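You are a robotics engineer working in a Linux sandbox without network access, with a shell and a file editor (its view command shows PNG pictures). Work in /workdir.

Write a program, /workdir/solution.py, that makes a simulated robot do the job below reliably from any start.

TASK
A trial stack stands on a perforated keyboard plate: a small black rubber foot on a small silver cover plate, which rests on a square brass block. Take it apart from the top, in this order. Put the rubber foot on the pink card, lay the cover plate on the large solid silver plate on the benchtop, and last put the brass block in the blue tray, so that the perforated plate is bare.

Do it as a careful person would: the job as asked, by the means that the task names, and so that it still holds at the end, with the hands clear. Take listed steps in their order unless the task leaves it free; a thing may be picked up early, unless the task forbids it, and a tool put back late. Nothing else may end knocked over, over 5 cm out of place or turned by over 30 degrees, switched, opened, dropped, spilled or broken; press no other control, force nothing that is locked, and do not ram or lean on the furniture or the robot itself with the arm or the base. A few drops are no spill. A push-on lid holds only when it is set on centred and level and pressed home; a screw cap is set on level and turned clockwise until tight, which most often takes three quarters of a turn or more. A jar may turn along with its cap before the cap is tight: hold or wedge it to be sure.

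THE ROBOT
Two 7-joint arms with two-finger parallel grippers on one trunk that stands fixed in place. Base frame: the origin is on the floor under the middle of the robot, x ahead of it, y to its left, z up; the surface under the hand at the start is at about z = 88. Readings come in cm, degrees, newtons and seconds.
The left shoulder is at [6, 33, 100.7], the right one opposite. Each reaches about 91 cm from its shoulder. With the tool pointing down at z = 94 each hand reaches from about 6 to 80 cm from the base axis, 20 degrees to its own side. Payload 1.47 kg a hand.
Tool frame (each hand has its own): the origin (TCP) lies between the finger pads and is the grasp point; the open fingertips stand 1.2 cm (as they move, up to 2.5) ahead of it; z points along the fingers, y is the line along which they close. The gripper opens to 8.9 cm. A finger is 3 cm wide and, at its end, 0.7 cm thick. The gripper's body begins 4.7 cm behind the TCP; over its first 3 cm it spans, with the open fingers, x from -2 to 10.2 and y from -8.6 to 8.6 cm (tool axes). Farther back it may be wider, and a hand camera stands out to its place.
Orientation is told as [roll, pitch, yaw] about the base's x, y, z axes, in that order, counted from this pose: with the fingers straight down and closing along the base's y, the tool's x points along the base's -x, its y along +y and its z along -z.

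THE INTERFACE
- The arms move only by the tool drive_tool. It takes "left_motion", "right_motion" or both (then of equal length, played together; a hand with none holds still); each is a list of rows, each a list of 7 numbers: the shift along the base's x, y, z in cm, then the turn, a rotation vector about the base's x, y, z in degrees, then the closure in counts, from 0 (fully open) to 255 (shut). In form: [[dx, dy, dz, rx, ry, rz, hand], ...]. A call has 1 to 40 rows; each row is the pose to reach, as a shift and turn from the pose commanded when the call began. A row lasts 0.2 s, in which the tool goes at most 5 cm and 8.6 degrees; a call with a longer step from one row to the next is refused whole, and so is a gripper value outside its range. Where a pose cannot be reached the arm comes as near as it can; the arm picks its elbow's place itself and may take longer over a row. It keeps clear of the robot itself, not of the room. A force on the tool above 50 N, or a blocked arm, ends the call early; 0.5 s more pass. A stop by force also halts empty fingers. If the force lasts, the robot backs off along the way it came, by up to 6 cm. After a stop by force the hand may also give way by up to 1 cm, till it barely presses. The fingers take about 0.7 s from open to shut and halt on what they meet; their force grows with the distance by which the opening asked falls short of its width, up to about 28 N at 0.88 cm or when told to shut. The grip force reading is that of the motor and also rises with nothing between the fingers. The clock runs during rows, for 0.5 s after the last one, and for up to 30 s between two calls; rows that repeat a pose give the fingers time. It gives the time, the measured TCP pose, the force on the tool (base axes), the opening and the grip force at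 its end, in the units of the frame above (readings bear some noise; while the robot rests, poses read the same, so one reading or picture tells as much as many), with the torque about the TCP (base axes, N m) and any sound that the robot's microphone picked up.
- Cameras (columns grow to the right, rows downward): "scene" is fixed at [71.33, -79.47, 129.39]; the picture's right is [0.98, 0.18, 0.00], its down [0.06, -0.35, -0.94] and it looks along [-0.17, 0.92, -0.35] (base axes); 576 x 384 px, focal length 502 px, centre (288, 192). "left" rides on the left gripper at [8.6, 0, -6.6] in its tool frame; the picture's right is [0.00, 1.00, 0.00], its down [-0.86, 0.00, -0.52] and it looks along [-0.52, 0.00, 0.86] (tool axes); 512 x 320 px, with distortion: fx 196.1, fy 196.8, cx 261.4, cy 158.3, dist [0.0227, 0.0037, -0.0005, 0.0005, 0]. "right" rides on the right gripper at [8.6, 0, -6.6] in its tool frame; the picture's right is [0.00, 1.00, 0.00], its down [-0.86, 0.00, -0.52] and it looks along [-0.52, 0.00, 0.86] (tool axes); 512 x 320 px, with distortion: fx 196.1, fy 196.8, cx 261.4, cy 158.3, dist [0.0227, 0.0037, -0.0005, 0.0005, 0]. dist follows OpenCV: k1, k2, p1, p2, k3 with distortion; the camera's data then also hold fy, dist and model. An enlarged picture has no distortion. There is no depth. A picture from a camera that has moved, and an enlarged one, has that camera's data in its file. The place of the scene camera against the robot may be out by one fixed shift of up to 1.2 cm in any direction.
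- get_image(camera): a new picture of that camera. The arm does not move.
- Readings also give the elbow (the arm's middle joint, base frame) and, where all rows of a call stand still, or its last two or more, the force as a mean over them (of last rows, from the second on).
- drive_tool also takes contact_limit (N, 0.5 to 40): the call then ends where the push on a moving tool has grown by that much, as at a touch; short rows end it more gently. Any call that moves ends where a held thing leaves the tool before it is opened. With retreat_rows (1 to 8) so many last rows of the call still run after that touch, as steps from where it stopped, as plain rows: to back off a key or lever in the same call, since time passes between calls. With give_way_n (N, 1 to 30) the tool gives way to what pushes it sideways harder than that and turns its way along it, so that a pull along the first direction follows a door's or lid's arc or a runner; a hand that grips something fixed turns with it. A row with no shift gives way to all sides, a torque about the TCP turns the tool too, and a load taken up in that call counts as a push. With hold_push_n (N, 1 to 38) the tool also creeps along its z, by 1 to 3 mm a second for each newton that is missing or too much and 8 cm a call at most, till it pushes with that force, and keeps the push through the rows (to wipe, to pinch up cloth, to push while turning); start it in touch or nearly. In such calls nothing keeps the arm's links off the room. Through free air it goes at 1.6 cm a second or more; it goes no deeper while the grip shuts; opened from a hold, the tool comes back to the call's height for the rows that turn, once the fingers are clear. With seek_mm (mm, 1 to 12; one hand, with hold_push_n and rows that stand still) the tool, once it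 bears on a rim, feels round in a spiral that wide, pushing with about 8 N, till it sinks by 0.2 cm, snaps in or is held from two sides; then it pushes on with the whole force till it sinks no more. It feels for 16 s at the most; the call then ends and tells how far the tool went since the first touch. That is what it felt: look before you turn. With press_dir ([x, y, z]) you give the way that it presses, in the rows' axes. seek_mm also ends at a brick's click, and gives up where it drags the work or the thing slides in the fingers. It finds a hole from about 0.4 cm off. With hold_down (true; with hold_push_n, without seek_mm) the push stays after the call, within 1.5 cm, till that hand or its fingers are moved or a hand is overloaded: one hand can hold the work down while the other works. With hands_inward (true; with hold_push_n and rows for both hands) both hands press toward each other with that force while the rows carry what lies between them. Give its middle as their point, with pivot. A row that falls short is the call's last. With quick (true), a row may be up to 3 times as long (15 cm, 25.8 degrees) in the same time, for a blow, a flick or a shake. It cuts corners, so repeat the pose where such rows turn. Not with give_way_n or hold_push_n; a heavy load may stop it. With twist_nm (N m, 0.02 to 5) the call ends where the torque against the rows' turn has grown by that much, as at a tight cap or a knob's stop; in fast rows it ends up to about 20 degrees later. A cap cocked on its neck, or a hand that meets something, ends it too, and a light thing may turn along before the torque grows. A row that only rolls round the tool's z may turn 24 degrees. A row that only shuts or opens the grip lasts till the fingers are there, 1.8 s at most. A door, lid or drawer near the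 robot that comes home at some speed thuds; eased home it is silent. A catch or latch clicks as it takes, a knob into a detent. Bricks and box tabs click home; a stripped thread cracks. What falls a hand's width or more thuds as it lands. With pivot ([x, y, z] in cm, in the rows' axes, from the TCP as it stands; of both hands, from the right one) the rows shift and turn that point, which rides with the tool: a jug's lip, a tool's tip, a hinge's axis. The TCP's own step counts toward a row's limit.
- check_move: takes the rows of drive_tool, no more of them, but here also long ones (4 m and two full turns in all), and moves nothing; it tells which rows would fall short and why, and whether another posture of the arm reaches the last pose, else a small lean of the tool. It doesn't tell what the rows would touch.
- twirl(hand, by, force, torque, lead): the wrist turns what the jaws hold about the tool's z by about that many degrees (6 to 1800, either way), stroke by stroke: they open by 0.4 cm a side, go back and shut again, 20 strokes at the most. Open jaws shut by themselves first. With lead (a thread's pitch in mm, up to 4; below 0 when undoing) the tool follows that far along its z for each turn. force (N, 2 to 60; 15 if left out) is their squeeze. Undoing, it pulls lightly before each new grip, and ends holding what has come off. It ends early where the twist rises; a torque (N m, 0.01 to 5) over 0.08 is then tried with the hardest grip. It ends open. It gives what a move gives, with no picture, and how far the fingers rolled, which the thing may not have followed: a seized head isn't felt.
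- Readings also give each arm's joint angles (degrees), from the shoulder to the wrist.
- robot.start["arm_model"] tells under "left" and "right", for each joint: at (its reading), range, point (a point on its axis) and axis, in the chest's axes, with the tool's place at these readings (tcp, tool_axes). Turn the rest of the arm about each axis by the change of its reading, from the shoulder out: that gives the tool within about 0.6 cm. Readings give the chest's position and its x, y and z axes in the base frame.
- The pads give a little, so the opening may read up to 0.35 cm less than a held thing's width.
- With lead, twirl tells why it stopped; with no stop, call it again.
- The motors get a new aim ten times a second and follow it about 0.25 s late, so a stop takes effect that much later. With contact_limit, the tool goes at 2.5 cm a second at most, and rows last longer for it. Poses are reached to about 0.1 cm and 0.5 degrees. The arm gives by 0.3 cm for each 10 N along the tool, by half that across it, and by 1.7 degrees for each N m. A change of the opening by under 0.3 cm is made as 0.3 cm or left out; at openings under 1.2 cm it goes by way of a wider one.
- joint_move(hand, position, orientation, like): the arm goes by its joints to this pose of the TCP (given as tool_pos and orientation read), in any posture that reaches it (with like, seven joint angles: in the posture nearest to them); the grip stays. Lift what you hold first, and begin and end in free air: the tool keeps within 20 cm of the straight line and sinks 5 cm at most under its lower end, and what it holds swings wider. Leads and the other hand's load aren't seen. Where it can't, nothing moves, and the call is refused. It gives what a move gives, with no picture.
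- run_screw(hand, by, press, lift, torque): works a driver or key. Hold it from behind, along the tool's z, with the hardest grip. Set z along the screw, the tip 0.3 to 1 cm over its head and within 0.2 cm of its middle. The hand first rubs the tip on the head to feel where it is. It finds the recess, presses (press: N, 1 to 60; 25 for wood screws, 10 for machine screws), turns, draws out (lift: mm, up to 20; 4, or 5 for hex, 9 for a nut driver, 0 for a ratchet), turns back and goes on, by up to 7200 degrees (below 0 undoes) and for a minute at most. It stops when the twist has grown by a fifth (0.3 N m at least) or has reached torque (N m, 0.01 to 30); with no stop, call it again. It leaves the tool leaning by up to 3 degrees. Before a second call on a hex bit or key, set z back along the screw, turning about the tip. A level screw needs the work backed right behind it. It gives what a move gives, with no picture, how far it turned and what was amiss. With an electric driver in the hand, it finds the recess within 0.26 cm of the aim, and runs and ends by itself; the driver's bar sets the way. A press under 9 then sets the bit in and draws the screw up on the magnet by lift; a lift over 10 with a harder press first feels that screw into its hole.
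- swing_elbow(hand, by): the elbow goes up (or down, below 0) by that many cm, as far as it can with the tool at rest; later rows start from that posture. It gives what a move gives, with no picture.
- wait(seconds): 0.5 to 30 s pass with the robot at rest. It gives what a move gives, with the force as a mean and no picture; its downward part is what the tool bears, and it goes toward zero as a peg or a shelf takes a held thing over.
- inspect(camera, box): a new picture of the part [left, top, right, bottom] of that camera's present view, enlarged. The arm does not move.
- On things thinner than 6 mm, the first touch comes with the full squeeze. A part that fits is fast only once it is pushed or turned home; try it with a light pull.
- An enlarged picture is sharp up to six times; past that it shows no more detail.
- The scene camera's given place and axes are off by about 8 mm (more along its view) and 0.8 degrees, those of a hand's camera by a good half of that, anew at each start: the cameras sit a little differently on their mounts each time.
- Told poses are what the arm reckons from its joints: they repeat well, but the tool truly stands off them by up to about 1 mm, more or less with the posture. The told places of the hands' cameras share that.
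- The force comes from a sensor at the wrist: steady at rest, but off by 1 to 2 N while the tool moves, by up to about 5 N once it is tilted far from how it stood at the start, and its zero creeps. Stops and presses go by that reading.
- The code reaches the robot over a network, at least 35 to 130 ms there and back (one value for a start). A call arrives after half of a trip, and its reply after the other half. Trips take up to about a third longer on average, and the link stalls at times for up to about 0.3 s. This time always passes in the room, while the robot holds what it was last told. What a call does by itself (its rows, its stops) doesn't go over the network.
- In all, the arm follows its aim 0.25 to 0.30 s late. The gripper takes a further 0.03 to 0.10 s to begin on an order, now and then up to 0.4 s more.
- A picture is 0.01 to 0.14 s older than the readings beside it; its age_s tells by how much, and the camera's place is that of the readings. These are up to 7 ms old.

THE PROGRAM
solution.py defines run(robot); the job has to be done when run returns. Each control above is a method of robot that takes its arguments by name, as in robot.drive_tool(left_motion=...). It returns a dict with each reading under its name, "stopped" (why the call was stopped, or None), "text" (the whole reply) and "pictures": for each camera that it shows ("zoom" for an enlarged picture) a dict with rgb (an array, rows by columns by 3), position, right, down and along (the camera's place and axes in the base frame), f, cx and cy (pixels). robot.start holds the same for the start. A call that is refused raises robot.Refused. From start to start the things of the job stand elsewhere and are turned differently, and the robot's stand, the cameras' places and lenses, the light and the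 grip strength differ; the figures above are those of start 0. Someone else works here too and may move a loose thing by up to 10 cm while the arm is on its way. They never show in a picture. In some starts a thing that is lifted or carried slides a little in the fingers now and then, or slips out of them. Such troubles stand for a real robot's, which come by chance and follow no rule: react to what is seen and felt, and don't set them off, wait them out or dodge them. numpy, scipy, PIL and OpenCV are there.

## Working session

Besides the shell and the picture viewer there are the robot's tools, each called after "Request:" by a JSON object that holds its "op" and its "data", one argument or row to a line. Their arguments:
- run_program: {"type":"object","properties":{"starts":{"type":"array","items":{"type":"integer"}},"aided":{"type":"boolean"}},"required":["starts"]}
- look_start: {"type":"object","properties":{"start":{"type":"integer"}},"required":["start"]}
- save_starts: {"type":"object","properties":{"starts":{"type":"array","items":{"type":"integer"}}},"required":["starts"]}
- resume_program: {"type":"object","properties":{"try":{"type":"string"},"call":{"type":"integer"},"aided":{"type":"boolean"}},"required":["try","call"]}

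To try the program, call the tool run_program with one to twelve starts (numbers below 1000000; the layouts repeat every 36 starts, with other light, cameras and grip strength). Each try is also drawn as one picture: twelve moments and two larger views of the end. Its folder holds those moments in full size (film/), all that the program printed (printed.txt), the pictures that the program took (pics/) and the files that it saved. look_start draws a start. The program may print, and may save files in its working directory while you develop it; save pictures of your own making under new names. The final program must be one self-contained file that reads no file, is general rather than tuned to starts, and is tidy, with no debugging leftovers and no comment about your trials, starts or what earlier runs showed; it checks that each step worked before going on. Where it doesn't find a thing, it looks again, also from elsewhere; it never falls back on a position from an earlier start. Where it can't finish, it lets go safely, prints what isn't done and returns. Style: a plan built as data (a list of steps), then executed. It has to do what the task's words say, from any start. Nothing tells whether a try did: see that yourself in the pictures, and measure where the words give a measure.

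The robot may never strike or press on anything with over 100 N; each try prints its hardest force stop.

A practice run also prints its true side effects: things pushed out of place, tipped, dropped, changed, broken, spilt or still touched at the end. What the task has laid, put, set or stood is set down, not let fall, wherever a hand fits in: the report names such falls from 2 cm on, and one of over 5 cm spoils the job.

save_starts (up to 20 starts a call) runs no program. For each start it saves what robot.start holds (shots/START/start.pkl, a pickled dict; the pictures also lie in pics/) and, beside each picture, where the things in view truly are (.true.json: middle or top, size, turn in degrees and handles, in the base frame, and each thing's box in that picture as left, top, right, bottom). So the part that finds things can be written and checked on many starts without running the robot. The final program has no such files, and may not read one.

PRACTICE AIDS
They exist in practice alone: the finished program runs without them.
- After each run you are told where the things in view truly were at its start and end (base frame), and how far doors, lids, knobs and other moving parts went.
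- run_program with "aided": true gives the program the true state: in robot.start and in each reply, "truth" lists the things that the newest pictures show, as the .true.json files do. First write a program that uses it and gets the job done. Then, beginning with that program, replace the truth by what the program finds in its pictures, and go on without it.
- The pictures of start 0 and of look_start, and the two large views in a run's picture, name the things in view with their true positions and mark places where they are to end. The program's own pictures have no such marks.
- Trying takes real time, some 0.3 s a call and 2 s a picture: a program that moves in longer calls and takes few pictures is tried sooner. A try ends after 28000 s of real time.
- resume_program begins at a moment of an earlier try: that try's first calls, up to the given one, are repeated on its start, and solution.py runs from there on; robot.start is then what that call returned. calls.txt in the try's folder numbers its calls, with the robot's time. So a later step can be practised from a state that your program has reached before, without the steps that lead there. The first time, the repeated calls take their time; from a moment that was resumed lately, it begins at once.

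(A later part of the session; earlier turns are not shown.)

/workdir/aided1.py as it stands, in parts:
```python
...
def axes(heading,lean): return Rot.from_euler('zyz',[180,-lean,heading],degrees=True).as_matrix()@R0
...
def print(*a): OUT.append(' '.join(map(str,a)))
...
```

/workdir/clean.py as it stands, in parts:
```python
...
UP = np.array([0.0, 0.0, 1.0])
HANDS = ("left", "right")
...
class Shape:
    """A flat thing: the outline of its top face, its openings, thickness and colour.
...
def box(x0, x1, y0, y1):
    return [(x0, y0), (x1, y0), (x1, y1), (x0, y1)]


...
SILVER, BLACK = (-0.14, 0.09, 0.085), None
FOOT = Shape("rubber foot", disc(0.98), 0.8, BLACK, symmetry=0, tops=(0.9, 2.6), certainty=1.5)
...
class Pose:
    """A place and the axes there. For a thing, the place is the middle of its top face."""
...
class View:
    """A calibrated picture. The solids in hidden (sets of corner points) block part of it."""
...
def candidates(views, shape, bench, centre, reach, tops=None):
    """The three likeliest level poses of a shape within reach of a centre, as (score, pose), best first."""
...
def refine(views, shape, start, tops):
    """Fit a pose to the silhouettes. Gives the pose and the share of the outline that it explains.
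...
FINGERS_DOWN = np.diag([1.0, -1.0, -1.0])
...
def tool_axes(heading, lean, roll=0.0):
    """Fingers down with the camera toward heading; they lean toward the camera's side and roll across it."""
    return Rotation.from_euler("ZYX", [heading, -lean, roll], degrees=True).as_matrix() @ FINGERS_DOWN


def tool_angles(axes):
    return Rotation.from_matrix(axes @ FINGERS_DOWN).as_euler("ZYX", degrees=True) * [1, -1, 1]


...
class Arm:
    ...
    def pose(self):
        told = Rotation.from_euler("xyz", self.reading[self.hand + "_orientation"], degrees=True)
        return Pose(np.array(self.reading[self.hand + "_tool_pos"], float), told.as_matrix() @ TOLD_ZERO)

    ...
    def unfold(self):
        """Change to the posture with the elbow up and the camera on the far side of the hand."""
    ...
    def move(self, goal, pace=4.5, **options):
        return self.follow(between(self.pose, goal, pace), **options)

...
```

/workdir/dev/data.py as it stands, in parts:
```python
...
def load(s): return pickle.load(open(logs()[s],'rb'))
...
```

View /workdir/start0/pics/000_scene.png

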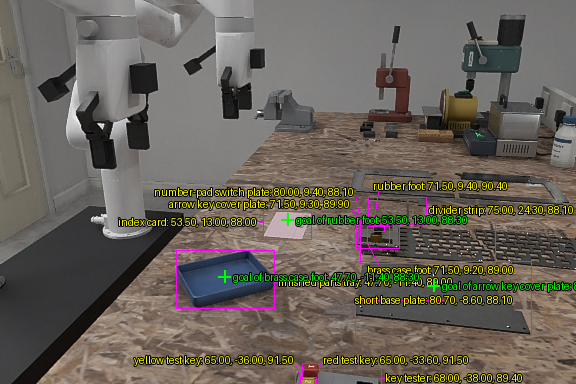

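```bash
cd /workdir && grep -n "SHORT" runs/019_start*/log.txt | cut -c1-420 | head -8; cat dev/lay.py; cat runs/018_start0/log.txt
```

```text
runs/019_start13/log.txt:104:   !!! SHORT [44.27 16.31 92.15] ap: 8.88|right_gripper_force: 0.0|right_joint angles: [17.5, -44.5, -28.9, 121.8, -23.1, 88.5, 17.7]|right_elbow: [-9.69, -40.6, 124.8]|left joints allow a turn about the tool's z of: [300.0, -40.0]|chest position: [0.01, -0.01, 100.69]|chest axes: [[1.0, 0.0, 0.0], [0.0, 1.0, 0.0], [0.0, 0.0, 1.0]]
runs/019_start13/log.txt:106:   !!! SHORT [44.27 16.31 90.95] gap: 8.88|right_gripper_force: 0.0|right_joint angles: [17.5, -44.5, -28.9, 121.8, -23.1, 88.5, 17.7]|right_elbow: [-9.69, -40.6, 124.8]|left joints allow a turn about the tool's z of: [300.0, -40.0]|chest position: [0.01, -0.0, 100.69]|chest axes: [[1.0, 0.0, 0.0], [0.0, 1.0, 0.0], [0.0, 0.0, 1.0]]
runs/019_start13/log.txt:124:   !!! SHORT [43.83 16.68 92.15] 88|right_gripper_force: 0.1|right_joint angles: [17.5, -44.5, -28.9, 121.8, -23.1, 88.5, 17.7]|right_elbow: [-9.69, -40.6, 124.8]|left joints allow a turn about the tool's z of: [300.0, -40.0]|chest position: [0.01, -0.0, 100.69]|chest axes: [[1.0, -0.0001, 0.0], [0.0001, 1.0, 0.0], [0.0, 0.0, 1.0]]
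runs/019_start13/log.txt:126:   !!! SHORT [43.83 16.68 90.95] 88|right_gripper_force: 0.1|right_joint angles: [17.5, -44.5, -28.9, 121.8, -23.1, 88.5, 17.7]|right_elbow: [-9.69, -40.6, 124.8]|left joints allow a turn about the tool's z of: [300.0, -40.0]|chest position: [0.01, 0.01, 100.69]|chest axes: [[1.0, 0.0, 0.0], [0.0, 1.0, -0.0001], [0.0, 0.0001, 1.0]]
runs/019_start13/log.txt:144:   !!! SHORT [43.5  17.15 92.15] 88|right_gripper_force: 0.0|right_joint angles: [17.4, -44.5, -28.9, 121.8, -23.1, 88.5, 17.6]|right_elbow: [-9.69, -40.6, 124.8]|left joints allow a turn about the tool's z of: [300.0, -40.0]|chest position: [0.01, -0.0, 100.69]|chest axes: [[1.0, -0.0001, 0.0], [0.0001, 1.0, 0.0], [0.0, 0.0, 1.0]]
runs/019_start13/log.txt:146:   !!! SHORT [43.5  17.15 90.95] gap: 8.88|right_gripper_force: 0.0|right_joint angles: [17.4, -44.5, -28.9, 121.8, -23.1, 88.5, 17.6]|right_elbow: [-9.69, -40.6, 124.8]|left joints allow a turn about the tool's z of: [300.0, -40.0]|chest position: [0.01, -0.0, 100.69]|chest axes: [[1.0, 0.0, 0.0], [0.0, 1.0, 0.0], [0.0, 0.0, 1.0]]
runs/019_start13/log.txt:236:   !!! SHORT [ 60.95   4.73 111.31] r_gap: 8.88|right_gripper_force: 0.0|right_joint angles: [17.2, -44.4, -28.8, 121.8, -23.0, 88.4, 17.5]|right_elbow: [-9.7, -40.5, 124.91]|left joints allow a turn about the tool's z of: [350.0, 0.0]|chest position: [0.01, -0.0, 100.69]|chest axes: [[1.0, 0.0, 0.0], [0.0, 1.0, 0.0], [0.0, 0.0, 1.0]]
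runs/019_start2/log.txt:108:   !!! SHORT [60.87 17.7  92.31] 8.33]|right hand out of reach, approached as far as the arm can: row 11 (row 11: the arm is stretched; short by 0.3 cm and 6.0 degrees)|right joints allow a turn about the tool's z of: [200.0, -150.0]|chest position: [0.01, -0.0, 100.7]|chest axes: [[1.0, 0.0, 0.0], [0.0, 1.0, 0.0], [0.0, 0.0, 1.0]]
import json,glob,numpy as np,cv2
W=[]
for s in range(36):
    th={}
    for f in glob.glob(f'shots/{s}/pics/*.true.json'):
        for t in json.load(open(f))['things']:
            if 'centre' in t and 'size' in t: th[t['name']]=t
    im=np.full((300,240,3),255,np.uint8)
    def P(x,y): return (int((x-30)*3.4),int((42-y)*3.4))
    for n,t in th.items():
        c=np.array(t['centre'][:2]);a=np.radians(t['yaw']);R=np.array([[np.cos(a),-np.sin(a)],[np.sin(a),np.cos(a)]])
        pts=[c+R@(np.array(t['size'][:2])/2*k) for k in((1,1),(1,-1),(-1,-1),(-1,1))]
        col={'index card':(200,0,255),'finished parts tray':(255,0,0),'rubber foot':(0,0,0),'short base plate':(0,150,0)}.get(n,(150,150,150))
        cv2.polylines(im,[np.int32([P(*p) for p in pts])],True,col,1)
    if 'index card' in th and 'rubber foot' in th:
        cv2.line(im,P(*th['index card']['centre'][:2]),P(*th['rubber foot']['centre'][:2]),(0,0,255),1)
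    cv2.putText(im,str(s),(3,15),0,.5,(0,0,0))
    W.append(im)
    print(s,sorted(set(th)-{'index card','finished parts tray','rubber foot','short base plate','arrow key cover plate','brass case foot'}), round(float(np.linalg.norm(np.subtract(th['index card']['centre'],th['rubber foot']['centre']))),1))
cv2.imwrite('v/lay.png',np.vstack([np.hstack(W[i*9:i*9+9]) for i in range(4)]))
card from tilt 180
pos 58 -2 shut 1.6 push 0.1: gap 1.92 grip 6.5 z [88.93 88.72] tilt [120, 87] -> 180 F [-1.6, 1.7, 6.6] at [54.3, 11.9] card [54.1, 12.5]
card from tilt 180
force 58 -2 shut 1.6 push 5: gap 1.92 grip 6.3 z [89.05 88.58] tilt [120, 58] -> 0 F [-1.5, 1.5, 4.7] at [55.9, 10.3] card [54.5, 12.2]
card from tilt 180
ratchet 58 -2 shut 1.6 push 6: gap 1.92 grip 7.0 z [89.05 88.84 88.69] tilt [120, 94, 127, 76] -> 180 F [-0.1, -0.1, 0.2] at [52.5, 14.1] card [54.7, 11.9]
card from tilt 180
force 58 -2 shut 0 push 12: gap 1.84 grip 27.8 z [89.13 89.13] tilt [120, 113] -> 180 F [-3.9, 2.8, 13.3] at [53.0, 13.9] card [55.6, 11.0]
bench from tilt 180
pos 58 -2 shut 1.6 push 0.1: gap 1.92 grip 7.3 z [89.11 88.56] tilt [120, 47] -> 0 F [-1.0, 1.4, 2.5] at [44.7, 13.0] card [55.6, 11.0]
bench from tilt 180
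force 58 -2 shut 1.6 push 5: gap 1.92 grip 6.5 z [89.02 88.57] tilt [120, 58] -> 0 F [-2.3, 2.7, 5.7] at [46.9, 10.5] card [55.6, 11.0]
bench from tilt 180
ratchet 58 -2 shut 1.6 push 6: gap 1.92 grip 6.4 z [88.98 88.73 88.48] tilt [120, 94, 102, 52] -> 0 F [0.0, 0.2, 0.3] at [44.9, 12.0] card [55.6, 11.0]
bench from tilt 180
force 58 -2 shut 0 push 12: gap 1.8 grip 27.5 z [89.  88.8] tilt [120, 90] -> 180 F [-4.9, 5.5, 10.6] at [45.7, 10.9] card [55.6, 11.0]
```

```bash
cd /workdir && ls runs/019_start13 shots | head -80; ls v | head -50
```

```text
runs/019_start13:
calls.txt
film
film.png
log.pkl
log.txt
pics
printed.txt
solution.py

shots:
0
1
10
11
12
13
14
15
16
17
18
19
2
20
21
22
23
24
25
26
27
28
29
3
30
31
32
33
34
35
4
5
6
7
8
9
a.png
b.png
foot.png
lay.png
scene0.png
scene1.png
scene2.png
z.png
```

```bash
cd /workdir && python3 dev/lay.py | head -3; sed -n 92,112p runs/019_start13/log.txt | cut -c1-200; sed -n 230,238p runs/019_start13/log.txt | cut -c1-200; grep -n -i "short\|reach" runs/019_start13/calls.txt | head -5 | cut -c1-300; sed -n 60,64p runs/019_start13/calls.txt | cut -c1-300
```

```text
0 ['divider strip', 'key tester', 'number-pad switch plate'] 18.5
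1 [] 18.5
2 [] 18.5
  FIND rubber foot 2 [43.93 17.14 88.95] yaw -0.0 tilt 0.0 [0.93, 0.39, 0.33] [1.0, 0.45, 0.54]
  FIND pink card 2 [44.01 16.43 88.05] yaw -0.3 tilt 0.0 [0.85, 0.54, 0.53] [1.0, 0.59, 0.62]
 PLACED? rubber foot True
    l 178.6 6 [50.2, 14.53, 93.56] [-22.8   4.7   0. ] F [-0.1, 0.2, 0.5] gap 8.88 0.0  
 TAPER 0.045975644309979094
 TURN
    l 182.4 13 [43.4, 18.46, 95.6] [-67.5  58.1  -0.3] F [0.3, 0.5, 0.3] gap 2.97 0.0  
    l 183.5 1 [43.4, 18.36, 92.22] [-68.1  58.2   0.3] F [0.2, -0.3, 0.5] gap 2.97 0.1  
    l 186.0 8 [43.39, 18.44, 90.7] [-67.9  57.7   0.2] F [-0.5, 0.6, 0.5] gap 2.97 0.1 T 
    l 187.3 1 [43.4, 18.45, 90.7] [-67.9  57.7   0.2] F [-0.4, 0.6, 0.7] gap 1.92 7.9  
    l 188.6 2 [43.47, 18.48, 91.85] [-67.9  57.6   0.3] F [-0.6, 0.4, 0.5] gap 1.92 8.2  
    l 191.2 11 [43.9, 16.85, 92.21] [-67.6  12.4  -0.3] F [-0.3, 0.1, -0.3] gap 1.92 8.2  
   !!! SHORT [44.27 16.31 92.15] ap: 8.88|right_gripper_force: 0.0|right_joint angles: [17.5, -44.5, -28.9, 121.8, -23.1, 88.5, 17.7]|right_elbow: [-9.69, -40.6, 124.8]|left joints allow a turn about 
    l 192.3 7 [43.88, 16.98, 92.08] [-67.5  12.3  -0.3] F [-0.2, -0.1, 0.2] gap 1.92 7.8 T 
   !!! SHORT [44.27 16.31 90.95] gap: 8.88|right_gripper_force: 0.0|right_joint angles: [17.5, -44.5, -28.9, 121.8, -23.1, 88.5, 17.7]|right_elbow: [-9.69, -40.6, 124.8]|left joints allow a turn about
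    l 194.4 20 [43.95, 16.56, 91.36] [-67.4  12.7  -0.7] F [-0.4, 2.3, 5.2] gap 1.92 8.1 T 
    l 196.1 1 [43.93, 16.56, 91.36] [-67.4  12.8  -0.8] F [0.1, 0.5, 0.3] gap 2.97 0.0  
    l 198.0 5 [44.0, 16.43, 95.14] [-67.4  12.4  -0.7] F [-0.2, 0.0, 0.0] gap 2.97 0.1  
    l 201.1 11 [35.93, 13.55, 97.92] [-13.6  33.1   0.1] F [0.1, -0.3, 0.4] gap 8.88 0.0  
    l 202.8 3 [38.32, 23.94, 97.86] [-13.8  32.7   0.2] F [-0.3, 0.1, 0.2] gap 8.88 0.0  
  FIND rubber foot 2 [43.49 17.51 88.94] yaw 0.0 tilt 0.0 [0.93, 0.43, 0.31] [1.0, 0.46, 0.49]
    l 378.6 3 [40.2, 20.29, 97.95] [-16.1  33.    0.4] F [-0.1, -0.3, 0.6] gap 8.88 0.0  
  FIND rubber foot 2 None [0.7, 0.52, 0.36] [0.6, 0.54, 0.42]
    l 380.6 4 [56.57, 17.7, 97.94] [-12.5  33.1  -0.1] F [-0.1, 0.0, 0.2] gap 8.88 0.0  
    l 382.4 3 [54.21, 7.53, 97.87] [-13.   33.1  -0.2] F [-0.5, -0.2, 0.1] gap 8.88 0.0  
  FIND rubber foot 2 None [0.41, 0.34, 0.33] [0.71, 0.52, 0.38]
    l 384.6 4 [60.36, 4.87, 110.41] [-11.   33.    0.2] F [-0.3, -0.1, 0.6] gap 8.88 0.1  
   !!! SHORT [ 60.95   4.73 111.31] r_gap: 8.88|right_gripper_force: 0.0|right_joint angles: [17.2, -44.4, -28.8, 121.8, -23.0, 88.4, 17.5]|right_elbow: [-9.7, -40.5, 124.91]|left joints allow a turn 
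    l 386.6 5 [64.37, 22.81, 111.3] [-11.   33.    0.2] F [-0.4, 0.2, 0.2] gap 8.88 0.1  
    l 389.0 7 [35.77, 23.66, 111.25] [-18.   32.9  -0.2] F [0.2, 0.0, 0.4] gap 8.88 0.2  
60 120.8 s drive_tool
61 121.0 s get_image
62 123.3 s drive_tool
63 123.4 s get_image
64 123.5 s inspect
```

View /workdir/v/lay.png

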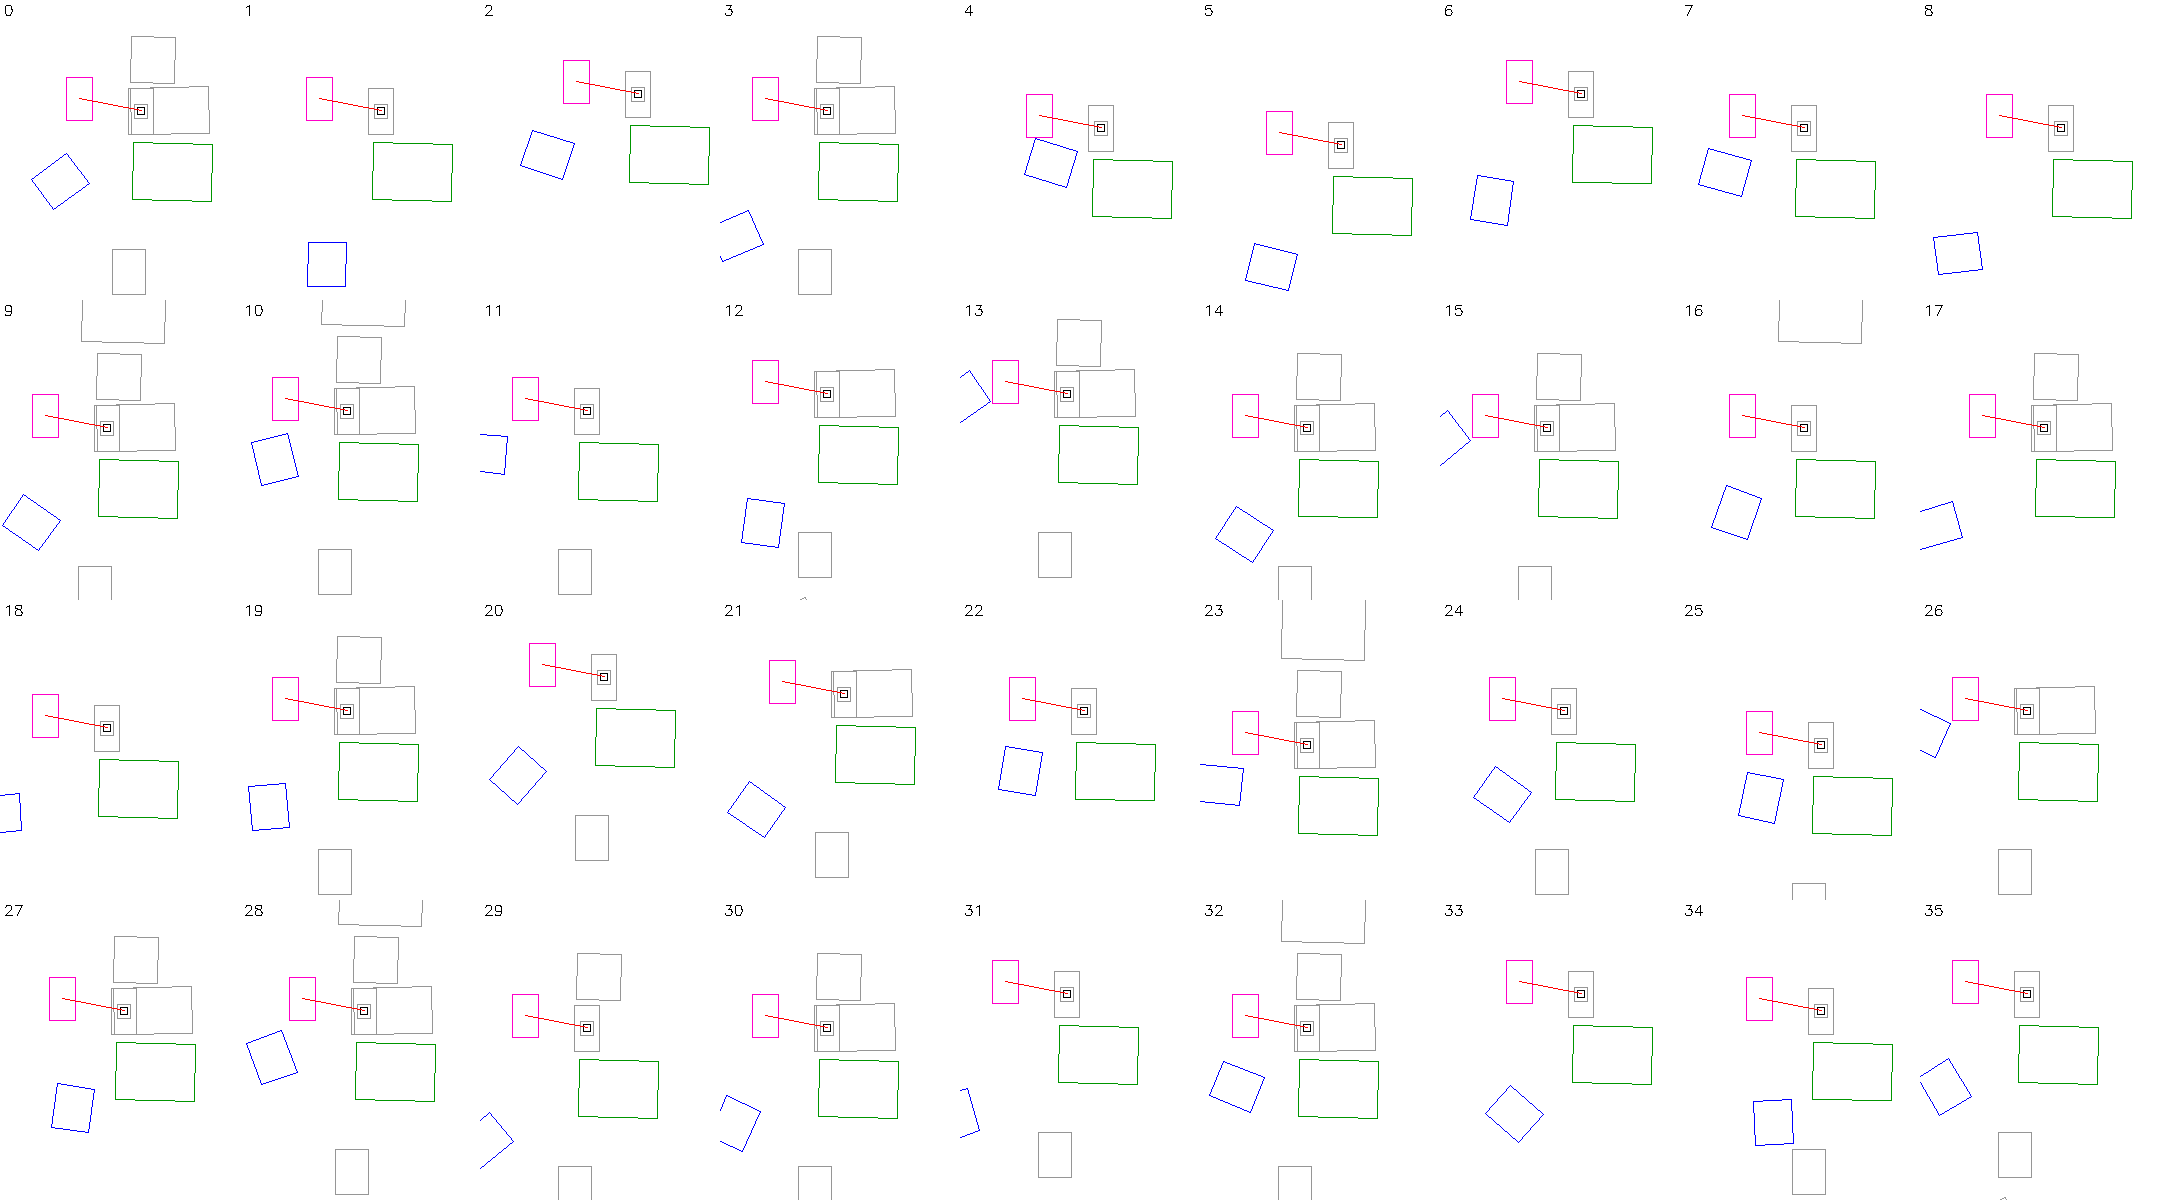

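```bash
cd /workdir && cat > dev/x_short.py <<'EOF'

def run(robot):
    np.set_printoptions(suppress=True, precision=1)
    arms = [Arm(robot, h) for h in HANDS]
    for a in arms: a.unfold()
    a = arms[0]
    print(a.model['range'])
    p = np.array([44, 16.4, 94.])
    for h in (-67, -45, -22, 0, 22):
        a.move(Pose(p + 3 * UP, tool_axes(-20, 30)))
        for l in (58, 0):
            a.move(Pose(p, tool_axes(h, l)))
            print(h, l, tool_angles(a.pose.axes), a.reading['left_joint angles'], [x for x in a.reading['text'].split('\n') if 'reach' in x or 'short' in x or 'clear' in x])
    r = robot.check_move(left_motion=[[0, 0, 1, 0, 0, 0, 0], [50, 0, 1, 0, 0, 0, 0]]); print({k: v for k, v in r.items() if k != 'pictures'})
    r = robot.check_move(left_motion=[[0, 0, 1, 0, 0, 0, 0]]); print({k: v for k, v in r.items() if k != 'pictures'})
EOF
cat clean.py dev/x_short.py > solution.py
```

```text
(no output)
```

Request:
{"op": "run_program", "data": {
  "starts": [13],
  "aided": true
}}

```text
start 13: the program ran to its end; ended at 48 s after 19 calls; force stops 0; side effects: none; picture: runs/020_start13/film.png
truly, at the start (base frame, cm): rubber foot middle [61.5, 14.4, 90.4], turned -90.0 degrees; index card middle [43.5, 18.0, 88.0], turned -90.0 degrees; arrow key cover plate middle [61.5, 14.3, 89.9], turned -90.0 degrees; short base plate middle [70.7, -3.6, 88.1], turned -91.0 degrees; brass case foot middle [61.5, 14.2, 89.0], turned -90.0 degrees; finished parts tray top [30.5, 13.1, 88.3], turned -146.0 degrees; finished parts tray middle [30.5, 13.1, 89.0], turned -146.0 degrees; red test key middle [55.0, -28.6, 91.5], slid to -0.0 (shut 0.0, open 0.4); yellow test key middle [55.0, -31.0, 91.5], slid to -0.0 (shut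 0.0, open 0.4); green test key middle [55.0, -33.4, 91.5], slid to -0.0 (shut 0.0, open 0.4); blue test key middle [55.0, -35.8, 91.5], slid to -0.0 (shut 0.0, open 0.4); key tester middle [58.0, -33.0, 89.4], turned -90.0 degrees; number-pad switch plate middle [70.0, 14.4, 88.1], turned -89.0 degrees; divider strip middle [65.0, 29.3, 88.1], turned -91.0 degrees
truly, at the end (base frame, cm): rubber foot middle [61.5, 14.4, 90.4], turned -90.0 degrees; index card middle [43.5, 18.0, 88.0], turned -90.0 degrees; arrow key cover plate middle [61.5, 14.3, 89.9], turned -90.0 degrees; short base plate middle [70.7, -3.6, 88.1], turned -91.0 degrees; brass case foot middle [61.5, 14.2, 89.0], turned -90.0 degrees; finished parts tray top [30.5, 13.1, 88.3], turned -146.0 degrees; finished parts tray middle [30.5, 13.1, 89.0], turned -146.0 degrees; number-pad switch plate middle [70.0, 14.4, 88.1], turned -89.0 degrees; divider strip middle [65.0, 29.3, 88.1], turned -91.0 degrees; blue test key middle [55.0, -35.8, 91.5], slid to -0.0 (shut 0.0, open 0.4); red-stem key switch middle [54.7, -46.5, 89.2], turned -66.0 degrees; brown-stem key switch middle [54.7, -49.8, 89.2], turned -96.0 degrees; green test key middle [55.0, -33.4, 91.5], slid to -0.0 (shut 0.0, open 0.4); blue-stem key switch middle [54.6, -54.0, 89.2], turned -71.0 degrees; yellow test key middle [55.0, -31.0, 91.5], slid to -0.0 (shut 0.0, open 0.4); switch tray middle [56.5, -50.0, 88.9], turned -88.0 degrees
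truly, parts that move: red test key slides from 0 (shut) to 4 (open) mm: -0 at the start, -0 to -0 on the way, -0 at the end; yellow test key slides from 0 (shut) to 4 (open) mm: -0 at the start, -0 to -0 on the way, -0 at the end; green test key slides from 0 (shut) to 4 (open) mm: -0 at the start, -0 to -0 on the way, -0 at the end; blue test key slides from 0 (shut) to 4 (open) mm: -0 at the start, -0 to -0 on the way, -0 at the end
: [56.5, -50.0, 88.9], 'size': [13.0, 8.5, 1.8], 'yaw': -88.0, 'tilt': 0, 'foot_top_z': [88.0, 89.8]}]}
{'stopped': None, 'text': 'every row is in reach', 'every row is in reach': '', 'truth': [{'name': 'rubber foot', 'centre': [61.5, 14.4, 90.4], 'size': [2.0, 2.0, 0.8], 'yaw': -90.0, 'tilt': 16, 'foot_top_z': [89.7, 91.0]}, {'name': 'index card', 'centre': [43.5, 18.0, 88.0], 'size': [12.7, 7.6, 0.0], 'yaw': -90.0, 'tilt': 0, 'foot_top_z': [88.0, 88.0]}, {'name': 'arrow key cover plate', 'centre': [61.5, 14.3, 89.9], 'size': [13.5, 7.4, 0.3], 'yaw': -90.0, 'tilt': 0, 'foot_top_z': [89.7, 90.0]}, {'name': 'short base plate', 'centre': [70.7, -3.6, 88.1], 'size': [16.7, 23.4, 0.3], 'yaw': -91.0, 'tilt': 0, 'foot_top_z': [88.0, 88.3]}, {'name': 'brass case foot', 'centre': [61.5, 14.2, 89.0], 'size': [4.0, 4.0, 1.4], 'yaw': -90.0, 'tilt': 0, 'foot_top_z': [88.3, 89.7]}, {'name': 'finished parts tray', 'top': [30.5, 13.1, 88.3], 'size': [12.0, 10.0], 'yaw': -146.0}, {'name': 'finished parts tray', 'centre': [30.5, 13.1, 89.0], 'size': [13.0, 11.0, 2.0], 'yaw': -146.0, 'tilt': 0, 'foot_top_z': [88.0, 90.0]}, {'name': 'number-pad switch plate', 'centre': [70.0, 14.4, 88.1], 'size': [13.7, 23.1, 0.3], 'yaw': -89.0, 'tilt': 0, 'foot_top_z': [88.0, 88.3]}, {'name': 'divider strip', 'centre': [65.0, 29.3, 88.1], 'size': [13.6, 12.9, 0.3], 'yaw':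 -91.0, 'tilt': 0, 'foot_top_z': [88.0, 88.3]}, {'name': 'blue test key', 'centre': [55.0, -35.8, 91.5], 'handles': [[55.0, -35.8, 92.1]], 'moves': 'slides', 'axis': [0.0, 0.0, -1.0], 'now': -0.0, 'shut_open': [0.0, 0.4]}, {'name': 'red-stem key switch', 'centre': [54.7, -46.5, 89.2], 'size': [1.6, 1.6, 1.5], 'yaw': -66.0, 'tilt': 0, 'foot_top_z': [88.4, 89.9]}, {'name': 'brown-stem key switch', 'centre': [54.7, -49.8, 89.2], 'size': [1.6, 1.6, 1.5], 'yaw': -96.0, 'tilt': 0, 'foot_top_z': [88.4, 89.9]}, {'name': 'green test key', 'centre': [55.0, -33.4, 91.5], 'handles': [[55.0, -33.4, 92.1]], 'moves': 'slides', 'axis': [0.0, 0.0, -1.0], 'now': -0.0, 'shut_open': [0.0, 0.4]}, {'name': 'blue-stem key switch', 'centre': [54.6, -54.0, 89.2], 'size': [1.6, 1.6, 1.5], 'yaw': -71.0, 'tilt': 0, 'foot_top_z': [88.4, 89.9]}, {'name': 'yellow test key', 'centre': [55.0, -31.0, 91.5], 'handles': [[55.0, -31.0, 92.1]], 'moves': 'slides', 'axis': [0.0, 0.0, -1.0], 'now': -0.0, 'shut_open': [0.0, 0.4]}, {'name': 'switch tray', 'centre': [56.5, -50.0, 88.9], 'size': [13.0, 8.5, 1.8], 'yaw': -88.0, 'tilt': 0, 'foot_top_z': [88.0, 89.8]}]}
```

```bash
cd /workdir && cut -c1-330 runs/020_start13/printed.txt
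```

```text
[[-175.0, 175.0], [-116.0, 118.0], [-175.0, 175.0], [-3.0, 181.0], [-175.0, 175.0], [-95.0, 178.0], [-175.0, 175.0]]
-67 58 [-67.   58.    0.1] [70.2, -40.9, -60.3, 158.4, 52.3, 16.8, -107.9] []
-67 0 [-66.7   0.1   0.2] [37.8, -8.9, -13.6, 131.0, -2.6, 57.5, -40.9] []
-45 58 [-44.8  57.7  -0.3] [74.5, -38.5, -68.5, 172.0, -12.3, -20.8, -35.6] []
-45 0 [-44.8   0.2   0.3] [56.4, -10.5, -31.3, 131.3, -6.7, 57.7, -15.8] []
-22 58 [-22.1  58.1   0.4] [-22.2, -19.3, 40.9, 174.4, -16.3, -40.0, 20.7] []
-22 0 [-21.8   0.1  -0.2] [63.1, -11.2, -37.9, 131.0, -7.8, 58.1, 8.0] []
0 58 [-0.5 58.   0.1] [11.3, -25.8, 15.9, 158.6, -111.6, 18.6, 132.6] []
0 0 [ 0.1 -0.2  0.3] [41.6, -8.9, -17.3, 130.6, -3.4, 58.2, 26.4] []
22 58 [22.1 58.5 -0.4] [-22.3, -38.4, 60.6, 156.9, -55.0, 21.1, 112.0] []
22 0 [22.  -0.2  0.2] [7.8, -8.7, 15.2, 130.6, 2.6, 58.1, 43.5] []
{'stopped': None, 'text': 'left hand would fall short: row 2 (row 2: the arm is stretched; short by 20.5 cm and 0.0 degrees; no clear posture reaches the last pose from here)', 'left hand would fall short': 'row 2 (row 2: the arm is stretched; short by 20.5 cm and 0.0 degrees; no clear posture reaches the last pose from here)', 
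{'stopped': None, 'text': 'every row is in reach', 'every row is in reach': '', 'truth': [{'name': 'rubber foot', 'centre': [61.5, 14.4, 90.4], 'size': [2.0, 2.0, 0.8], 'yaw': -90.0, 'tilt': 16, 'foot_top_z': [89.7, 91.0]}, {'name': 'index card', 'centre': [43.5, 18.0, 88.0], 'size': [12.7, 7.6, 0.0], 'yaw': -90.0, 'tilt': 0, 'f
```

```bash
cd /workdir && python3 - <<'EOF'
import glob,re,numpy as np
rows=[]
for f in sorted(glob.glob('runs/01[3-9]_*/log.txt')):
    for l in open(f):
        m=re.match(r'  FIND rubber foot (\d) (.*) \[([^\]]*)\] \[([^\]]*)\]$',l.strip('\n'))
        if m:
            sc=np.array(eval('['+m[3]+']'));q=np.array(eval('['+m[4]+']'))
            z=re.findall(r'[\d.]+',m[2])
            rows.append((f[5:16],int(m[1]),float(z[2]) if z else None,sc,q))
print(len(rows))
for n in (1,2):
    R=[r for r in rows if r[1]==n]
    print(n,'false totals',np.sort(np.concatenate([(r[3]+r[4])[1:] for r in R]))[-12:].round(2))
    print(n,'false scores',np.sort(np.concatenate([(r[3])[1:] for r in R]))[-12:].round(2))
    for r in sorted(R,key=lambda r:r[3][0]+r[4][0])[:28]: print('  ',r)
EOF
```

```text
160
1 false totals [1.14 1.14 1.15 1.17 1.18 1.19 1.21 1.21 1.27 1.29 1.31 1.31]
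1 false scores [0.43 0.44 0.44 0.44 0.44 0.44 0.46 0.46 0.46 0.47 0.54 0.54]
   ('017_start22', 1, 90.49, array([0.64, 0.46, 0.42]), array([0.87, 0.75, 0.75]))
   ('017_start24', 1, 90.38, array([0.64, 0.44, 0.4 ]), array([0.91, 0.54, 0.54]))
   ('017_start9/', 1, 90.56, array([0.66, 0.41, 0.41]), array([0.91, 0.62, 0.71]))
   ('016_start4/', 1, 90.51, array([0.67, 0.54, 0.39]), array([0.92, 0.75, 0.42]))
   ('016_start12', 1, 90.55, array([0.69, 0.44, 0.4 ]), array([0.92, 0.67, 0.75]))
   ('019_start20', 1, 90.51, array([0.65, 0.46, 0.42]), array([0.96, 0.75, 0.62]))
   ('016_start9/', 1, 90.54, array([0.66, 0.42, 0.4 ]), array([0.96, 0.5 , 0.71]))
   ('017_start16', 1, 90.54, array([0.63, 0.4 , 0.37]), array([1.  , 0.58, 0.42]))
   ('019_start4/', 1, 90.51, array([0.67, 0.54, 0.38]), array([0.96, 0.73, 0.71]))
   ('017_start19', 1, 90.49, array([0.64, 0.43, 0.43]), array([1.  , 0.75, 0.88]))
   ('019_start2/', 1, 90.47, array([0.68, 0.41, 0.39]), array([0.96, 0.58, 0.75]))
   ('016_start2/', 1, 90.51, array([0.69, 0.42, 0.39]), array([0.96, 0.68, 0.58]))
   ('016_start5/', 1, 90.6, array([0.69, 0.42, 0.38]), array([0.96, 0.71, 0.58]))
   ('017_start17', 1, 90.49, array([0.69, 0.42, 0.41]), array([0.96, 0.58, 0.58]))
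   ('017_start21', 1, 90.59, array([0.7 , 0.42, 0.39]), array([0.96, 0.62, 0.58]))
   ('019_start5/', 1, 90.62, array([0.7 , 0.42, 0.38]), array([0.96, 0.59, 0.67]))
   ('016_start8/', 1, 90.63, array([0.66, 0.47, 0.3 ]), array([1.  , 0.72, 0.79]))
   ('017_start23', 1, 90.39, array([0.66, 0.43, 0.39]), array([1.  , 0.88, 0.62]))
   ('016_start7/', 1, 90.5, array([0.67, 0.46, 0.44]), array([1.  , 0.58, 0.62]))
   ('019_start13', 1, 90.5, array([0.71, 0.43, 0.42]), array([0.96, 0.58, 0.67]))
   ('017_start18', 1, 90.61, array([0.69, 0.44, 0.36]), array([1.  , 0.54, 0.62]))
   ('017_start20', 1, 90.6, array([0.7 , 0.41, 0.39]), array([1.  , 0.5 , 0.75]))
   ('016_start13', 1, 90.48, array([0.71, 0.44, 0.42]), array([1.  , 0.46, 0.71]))
   ('019_start2/', 1, 89.1, array([0.79, 0.36, 0.2 ]), array([1.  , 0.67, 0.  ]))
   ('017_start24', 1, 88.91, array([0.85, 0.23, 0.21]), array([1.  , 0.14, 0.42]))
   ('016_start7/', 1, 88.71, array([0.86, 0.24, 0.22]), array([1.  , 0.38, 0.42]))
   ('019_start5/', 1, 89.05, array([0.87, 0.29, 0.2 ]), array([1.  , 0.54, 0.  ]))
   ('019_start5/', 1, 88.99, array([0.88, 0.23, 0.22]), array([1.  , 0.46, 0.29]))
2 false totals [1.16 1.19 1.19 1.19 1.21 1.21 1.22 1.23 1.24 1.26 1.26 1.26]
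2 false scores [0.46 0.46 0.47 0.47 0.47 0.47 0.48 0.49 0.49 0.52 0.58 0.59]
   ('019_start20', 2, None, array([0.3 , 0.29, 0.28]), array([0.17, 0.3 , 0.5 ]))
   ('019_start5/', 2, None, array([0.3, 0.3, 0.3]), array([0.41, 0.21, 0.38]))
   ('019_start4/', 2, None, array([0.46, 0.43, 0.39]), array([0.26, 0.52, 0.5 ]))
   ('019_start5/', 2, None, array([0.49, 0.46, 0.44]), array([0.33, 0.54, 0.47]))
   ('019_start4/', 2, None, array([0.34, 0.32, 0.3 ]), array([0.5 , 0.48, 0.42]))
   ('019_start4/', 2, None, array([0.38, 0.35, 0.33]), array([0.52, 0.48, 0.38]))
   ('019_start5/', 2, None, array([0.45, 0.42, 0.41]), array([0.48, 0.5 , 0.67]))
   ('019_start13', 2, None, array([0.6 , 0.59, 0.29]), array([0.4 , 0.38, 0.53]))
   ('019_start20', 2, None, array([0.46, 0.4 , 0.38]), array([0.56, 0.62, 0.54]))
   ('019_start5/', 2, None, array([0.48, 0.45, 0.44]), array([0.54, 0.67, 0.62]))
   ('019_start20', 2, None, array([0.6 , 0.58, 0.37]), array([0.44, 0.44, 0.62]))
   ('019_start4/', 2, None, array([0.39, 0.36, 0.34]), array([0.69, 0.54, 0.42]))
   ('019_start20', 2, None, array([0.4 , 0.35, 0.32]), array([0.71, 0.56, 0.58]))
   ('019_start13', 2, None, array([0.41, 0.34, 0.33]), array([0.71, 0.52, 0.38]))
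   ('019_start13', 2, None, array([0.7 , 0.52, 0.36]), array([0.6 , 0.54, 0.42]))
   ('019_start4/', 2, None, array([0.66, 0.19, 0.17]), array([0.67, 0.52, 0.63]))
   ('019_start4/', 2, None, array([0.66, 0.22, 0.19]), array([0.67, 0.54, 0.54]))
   ('019_start20', 2, None, array([0.69, 0.2 , 0.15]), array([0.65, 0.58, 0.73]))
   ('019_start4/', 2, None, array([0.65, 0.19, 0.19]), array([0.71, 0.5 , 0.42]))
   ('019_start4/', 2, None, array([0.66, 0.21, 0.21]), array([0.71, 0.46, 0.44]))
   ('019_start20', 2, None, array([0.68, 0.14, 0.14]), array([0.71, 0.67, 0.56]))
   ('019_start5/', 2, None, array([0.71, 0.23, 0.18]), array([0.71, 0.42, 0.33]))
   ('019_start13', 2, None, array([0.72, 0.43, 0.39]), array([0.71, 0.66, 0.67]))
   ('019_start5/', 2, None, array([0.69, 0.18, 0.16]), array([0.75, 0.38, 0.62]))
   ('019_start13', 2, None, array([0.68, 0.46, 0.31]), array([0.77, 0.42, 0.46]))
   ('019_start20', 2, None, array([0.66, 0.14, 0.14]), array([0.81, 0.31, 0.73]))
   ('019_start5/', 2, None, array([0.71, 0.25, 0.18]), array([0.77, 0.29, 0.29]))
   ('019_start2/', 2, 89.51, array([0.65, 0.22, 0.16]), array([0.85, 0.62, 0.43]))
```

```bash
cd /workdir && cat > dev/side.py <<'EOF'
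import glob,pickle,sys,numpy as np
sys.path.insert(0,'.')
from clean import *
import clean
np.set_printoptions(suppress=True,precision=2)
RIM = Shape("rim", box(-.85,.85,-.36,.36), 1.0, BLACK, symmetry=180, tops=(1.5,1.7), certainty=1.0)
ims=[]
for f in sorted(glob.glob('runs/019_*/log.pkl')):
    for e in pickle.load(open(f,'rb')):
        if e['shape']!='rubber foot' or len(e['views'])!=2: continue
        V=[View(p,*a) for p,a in e['views']]
        c=candidates(V,FOOT,e['bench'],e['centre'],e['reach'])[0]
        if c[0]<.58 or c[1].place[2]>90: continue
        out=[]
        for tops in ((.9,2.6),(1.4,2.6)):
            s,p=candidates(V,FOOT,e['bench'],c[1].place,3,tops)[0]; p,x=refine(V,FOOT,p,tops); out.append(f"{s:.2f}+{x:.2f} {p.place}")
        old=clean.FOOT; clean.FOOT=RIM
        s,p=candidates(V,RIM,e['bench'],c[1].place,3)[0]; p,x=refine(V,RIM,p,RIM.tops); out.append(f"{s:.2f}+{x:.2f} {p.place} {tool_angles(p.axes@FINGERS_DOWN)[0]:.0f}")
        clean.FOOT=old
        print(f[9:16],*out,sep=' | ')
EOF
python3 dev/side.py
```

```text
start13 | 0.89+1.00 [43.63 17.91 88.54] | 0.78+1.00 [43.63 17.91 88.56] | nan+0.00 [43.5  14.95 89.55] 0
start13 | 0.90+1.00 [44.62 16.76 88.91] | 0.84+1.00 [44.62 16.77 88.91] | nan+0.00 [44.43 13.71 89.55] 0
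start13 | 0.93+1.00 [43.63 17.85 88.95] | 0.87+1.00 [43.63 17.85 88.95] | nan+0.07 [44.15 14.91 89.74] -1
start13 | 0.93+1.00 [43.93 17.14 88.95] | 0.86+1.00 [43.93 17.14 88.96] | nan+0.00 [43.83 14.25 89.55] 0
start13 | 0.93+1.00 [43.49 17.51 88.94] | 0.85+1.00 [43.49 17.51 88.94] | nan+0.00 [43.53 14.54 89.55] 0
start13 | 0.93+1.00 [43.15 17.98 88.89] | 0.85+1.00 [43.15 17.98 88.9 ] | nan+0.00 [43.09 14.91 89.55] 0
start13 | 0.93+1.00 [42.86 18.18 88.91] | 0.86+1.00 [42.86 18.18 88.92] | nan+0.00 [42.75 15.18 89.55] 0
start13 | 0.93+1.00 [44.3  16.01 88.91] | 0.87+1.00 [44.3  16.01 88.92] | nan+0.04 [44.8  13.14 89.74] 7
start13 | 0.92+1.00 [44.61 15.26 88.91] | 0.85+1.00 [44.61 15.25 88.92] | nan+0.00 [44.5  12.21 89.55] 0
start13 | 0.93+1.00 [44.83 14.7  88.9 ] | 0.84+1.00 [44.83 14.7  88.9 ] | nan+0.00 [44.81 11.66 89.55] 0
start13 | 0.68+0.77 [45.43 13.23 89.34] | 0.63+0.73 [45.41 13.21 89.33] | nan+0.07 [46.31 10.34 89.43] -23
start13 | 0.70+0.60 [45.47 13.25 89.05] | 0.65+0.62 [45.48 13.25 89.11] | nan+0.00 [45.43 10.3  89.55] 0
start13 | 0.72+0.71 [45.48 13.11 89.59] | 0.68+0.81 [45.42 13.22 89.64] | nan+0.00 [45.4  10.4  89.55] 0
start13 | 0.60+0.40 [ 77.53 -46.17  89.56] | 0.57+0.38 [ 77.52 -46.15  89.52] | nan+0.36 [ 77.65 -49.55  90.14] -10
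start2/ | 0.88+1.00 [58.64 17.84 88.68] | 0.75+1.00 [58.64 17.84 88.69] | nan+0.00 [58.58 14.94 89.69] 0
start2/ | 0.92+1.00 [59.47 16.91 89.13] | 0.85+1.00 [59.47 16.91 89.13] | nan+0.00 [59.44 14.04 89.69] 0
start2/ | 0.93+1.00 [59.36 17.23 89.12] | 0.87+1.00 [59.36 17.23 89.14] | nan+0.00 [59.27 14.31 89.69] 0
start2/ | 0.63+0.90 [60.1  15.89 89.48] | 0.60+0.88 [60.14 15.87 89.46] | nan+0.00 [59.96 13.03 89.69] 0
start2/ | 0.87+1.00 [59.02 17.06 89.03] | 0.82+1.00 [59.02 17.06 89.04] | nan+0.00 [58.9  14.09 89.69] 0
start2/ | 0.65+0.85 [59.83 15.59 89.51] | 0.60+0.81 [59.82 15.57 89.49] | nan+0.00 [59.82 12.66 89.69] 0
start2/ | 0.90+1.00 [58.52 17.08 89.05] | 0.82+1.00 [58.52 17.08 89.05] | nan+0.00 [58.43 13.99 89.69] 0
start2/ | 0.93+1.00 [58.55 17.03 89.1 ] | 0.84+1.00 [58.55 17.03 89.1 ] | nan+0.00 [58.52 14.08 89.69] 0
start2/ | 0.93+1.00 [60.08 14.54 89.13] | 0.85+1.00 [60.08 14.53 89.13] | nan+0.00 [60.09 11.59 89.69] 0
start2/ | 0.67+0.94 [60.63 13.16 89.52] | 0.63+0.90 [60.6  13.15 89.53] | nan+0.00 [60.68 10.14 89.69] 0
start20 | 0.91+1.00 [48.68 22.98 88.67] | 0.80+1.00 [48.68 22.99 88.67] | nan+0.00 [48.58 20.06 89.52] 0
start20 | 0.93+1.00 [49.78 22.01 89.03] | 0.84+1.00 [49.78 22.01 89.04] | nan+0.04 [49.42 18.97 89.45] 3
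start20 | 0.94+1.00 [48.65 23.1  89.04] | 0.88+1.00 [48.65 23.1  89.05] | nan+0.00 [48.6  20.04 89.52] 0
start20 | 0.66+0.81 [49.44 21.95 89.48] | 0.65+0.79 [49.43 21.94 89.49] | nan+0.04 [49.98 19.08 89.69] -4
start20 | 0.68+0.71 [49.41 21.99 89.38] | 0.66+0.71 [49.44 21.97 89.41] | nan+0.04 [50.15 19.05 89.69] 2
start20 | 0.69+0.65 [49.39 21.97 89.37] | 0.66+0.71 [49.39 21.98 89.39] | nan+0.00 [49.4  19.   89.52] 0
start20 | 0.60+0.44 [ 82.71 -52.22  90.11] | 0.57+0.42 [ 82.72 -52.24  89.99] | nan+0.29 [ 83.42 -55.39  89.98] -16
start4/ | 0.88+1.00 [53.65  7.89 88.62] | 0.77+1.00 [53.65  7.89 88.63] | nan+0.00 [53.58  5.02 89.53] 0
start4/ | 0.92+1.00 [54.49  6.47 89.02] | 0.83+1.00 [54.49  6.48 89.02] | nan+0.04 [54.27  3.49 89.47] 2
start4/ | 0.93+1.00 [53.52  7.89 88.99] | 0.87+1.00 [53.51  7.89 89.  ] | nan+0.00 [53.45  4.91 89.53] 0
start4/ | 0.93+1.00 [53.54  7.99 89.  ] | 0.85+1.00 [53.54  7.99 88.99] | nan+0.00 [53.52  5.09 89.53] 0
start4/ | 0.66+0.71 [54.06  6.59 89.43] | 0.64+0.69 [54.07  6.62 89.37] | nan+0.00 [53.94  3.59 89.53] 0
start4/ | 0.66+0.67 [54.09  6.66 89.08] | 0.62+0.67 [54.1   6.61 89.24] | nan+0.00 [54.14  3.79 89.53] 0
start4/ | 0.73+0.85 [53.96  6.74 89.12] | 0.69+0.83 [53.95  6.75 89.14] | nan+0.00 [54.    3.6  89.53] 0
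start4/ | 0.89+1.00 [54.26  5.88 88.63] | 0.77+1.00 [54.26  5.88 88.64] | nan+0.00 [54.16  2.94 89.53] 0
start4/ | 0.92+1.00 [55.07  4.71 89.04] | 0.84+1.00 [55.08  4.71 89.05] | nan+0.00 [55.06  1.68 89.53] 0
start4/ | 0.65+0.71 [55.56  3.22 89.27] | 0.62+0.69 [55.56  3.19 89.44] | nan+0.00 [55.47  0.31 89.53] 0
start4/ | 0.66+0.67 [55.61  3.22 89.2 ] | 0.62+0.67 [55.6   3.22 89.29] | nan+0.00 [55.47  0.31 89.53] 0
start4/ | 0.71+0.83 [55.49  3.34 89.15] | 0.68+0.81 [55.49  3.33 89.16] | nan+0.00 [55.4   0.2  89.53] 0
start5/ | 0.88+1.00 [53.56  2.55 88.7 ] | 0.79+1.00 [53.55  2.55 88.7 ] | nan+0.00 [53.58 -0.36 89.53] 0
start5/ | 0.92+1.00 [54.51  1.37 88.99] | 0.84+1.00 [54.51  1.37 88.99] | nan+0.00 [54.36 -1.65 89.53] 0
start5/ | 0.94+1.00 [53.29  2.85 89.04] | 0.88+1.00 [53.28  2.85 89.04] | nan+0.00 [53.27 -0.12 89.53] 0
start5/ | 0.93+1.00 [53.39  3.2  89.07] | 0.88+1.00 [53.39  3.2  89.08] | nan+0.00 [53.29  0.25 89.53] 0
start5/ | 0.93+1.00 [53.39  3.29 88.98] | 0.85+1.00 [53.39  3.29 88.98] | nan+0.00 [53.39  0.4  89.53] 0
start5/ | 0.93+1.00 [53.35  3.55 89.05] | 0.86+1.00 [53.35  3.55 89.05] | nan+0.00 [53.39  0.49 89.53] 0
start5/ | 0.94+1.00 [53.34  3.66 89.05] | 0.87+1.00 [53.34  3.66 89.05] | nan+0.00 [53.35  0.75 89.53] 0
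start5/ | 0.94+1.00 [54.18 -0.03 89.05] | 0.87+1.00 [54.18 -0.03 89.06] | nan+0.00 [54.16 -3.01 89.53] 0
start5/ | 0.68+0.85 [54.34 -1.19 89.53] | 0.63+0.79 [54.38 -1.19 89.43] | nan+0.00 [54.38 -4.23 89.53] 0
start5/ | 0.69+0.75 [54.78 -0.65 89.3 ] | 0.65+0.75 [54.77 -0.65 89.33] | nan+0.04 [55.11 -3.62 89.59] -4
start5/ | 0.71+0.71 [54.77 -0.59 89.02] | 0.66+0.67 [54.77 -0.59 89.03] | nan+0.04 [54.92 -3.59 89.59] -2
start5/ | 0.71+0.77 [54.75 -0.59 89.07] | 0.68+0.69 [54.72 -0.63 89.24] | nan+0.11 [55.17 -3.62 88.94] -9/workdir/clean.py:286: RuntimeWarning: invalid value encountered in divide
  plain = (depth > 0.5) / (depth > 0.5).sum()
```

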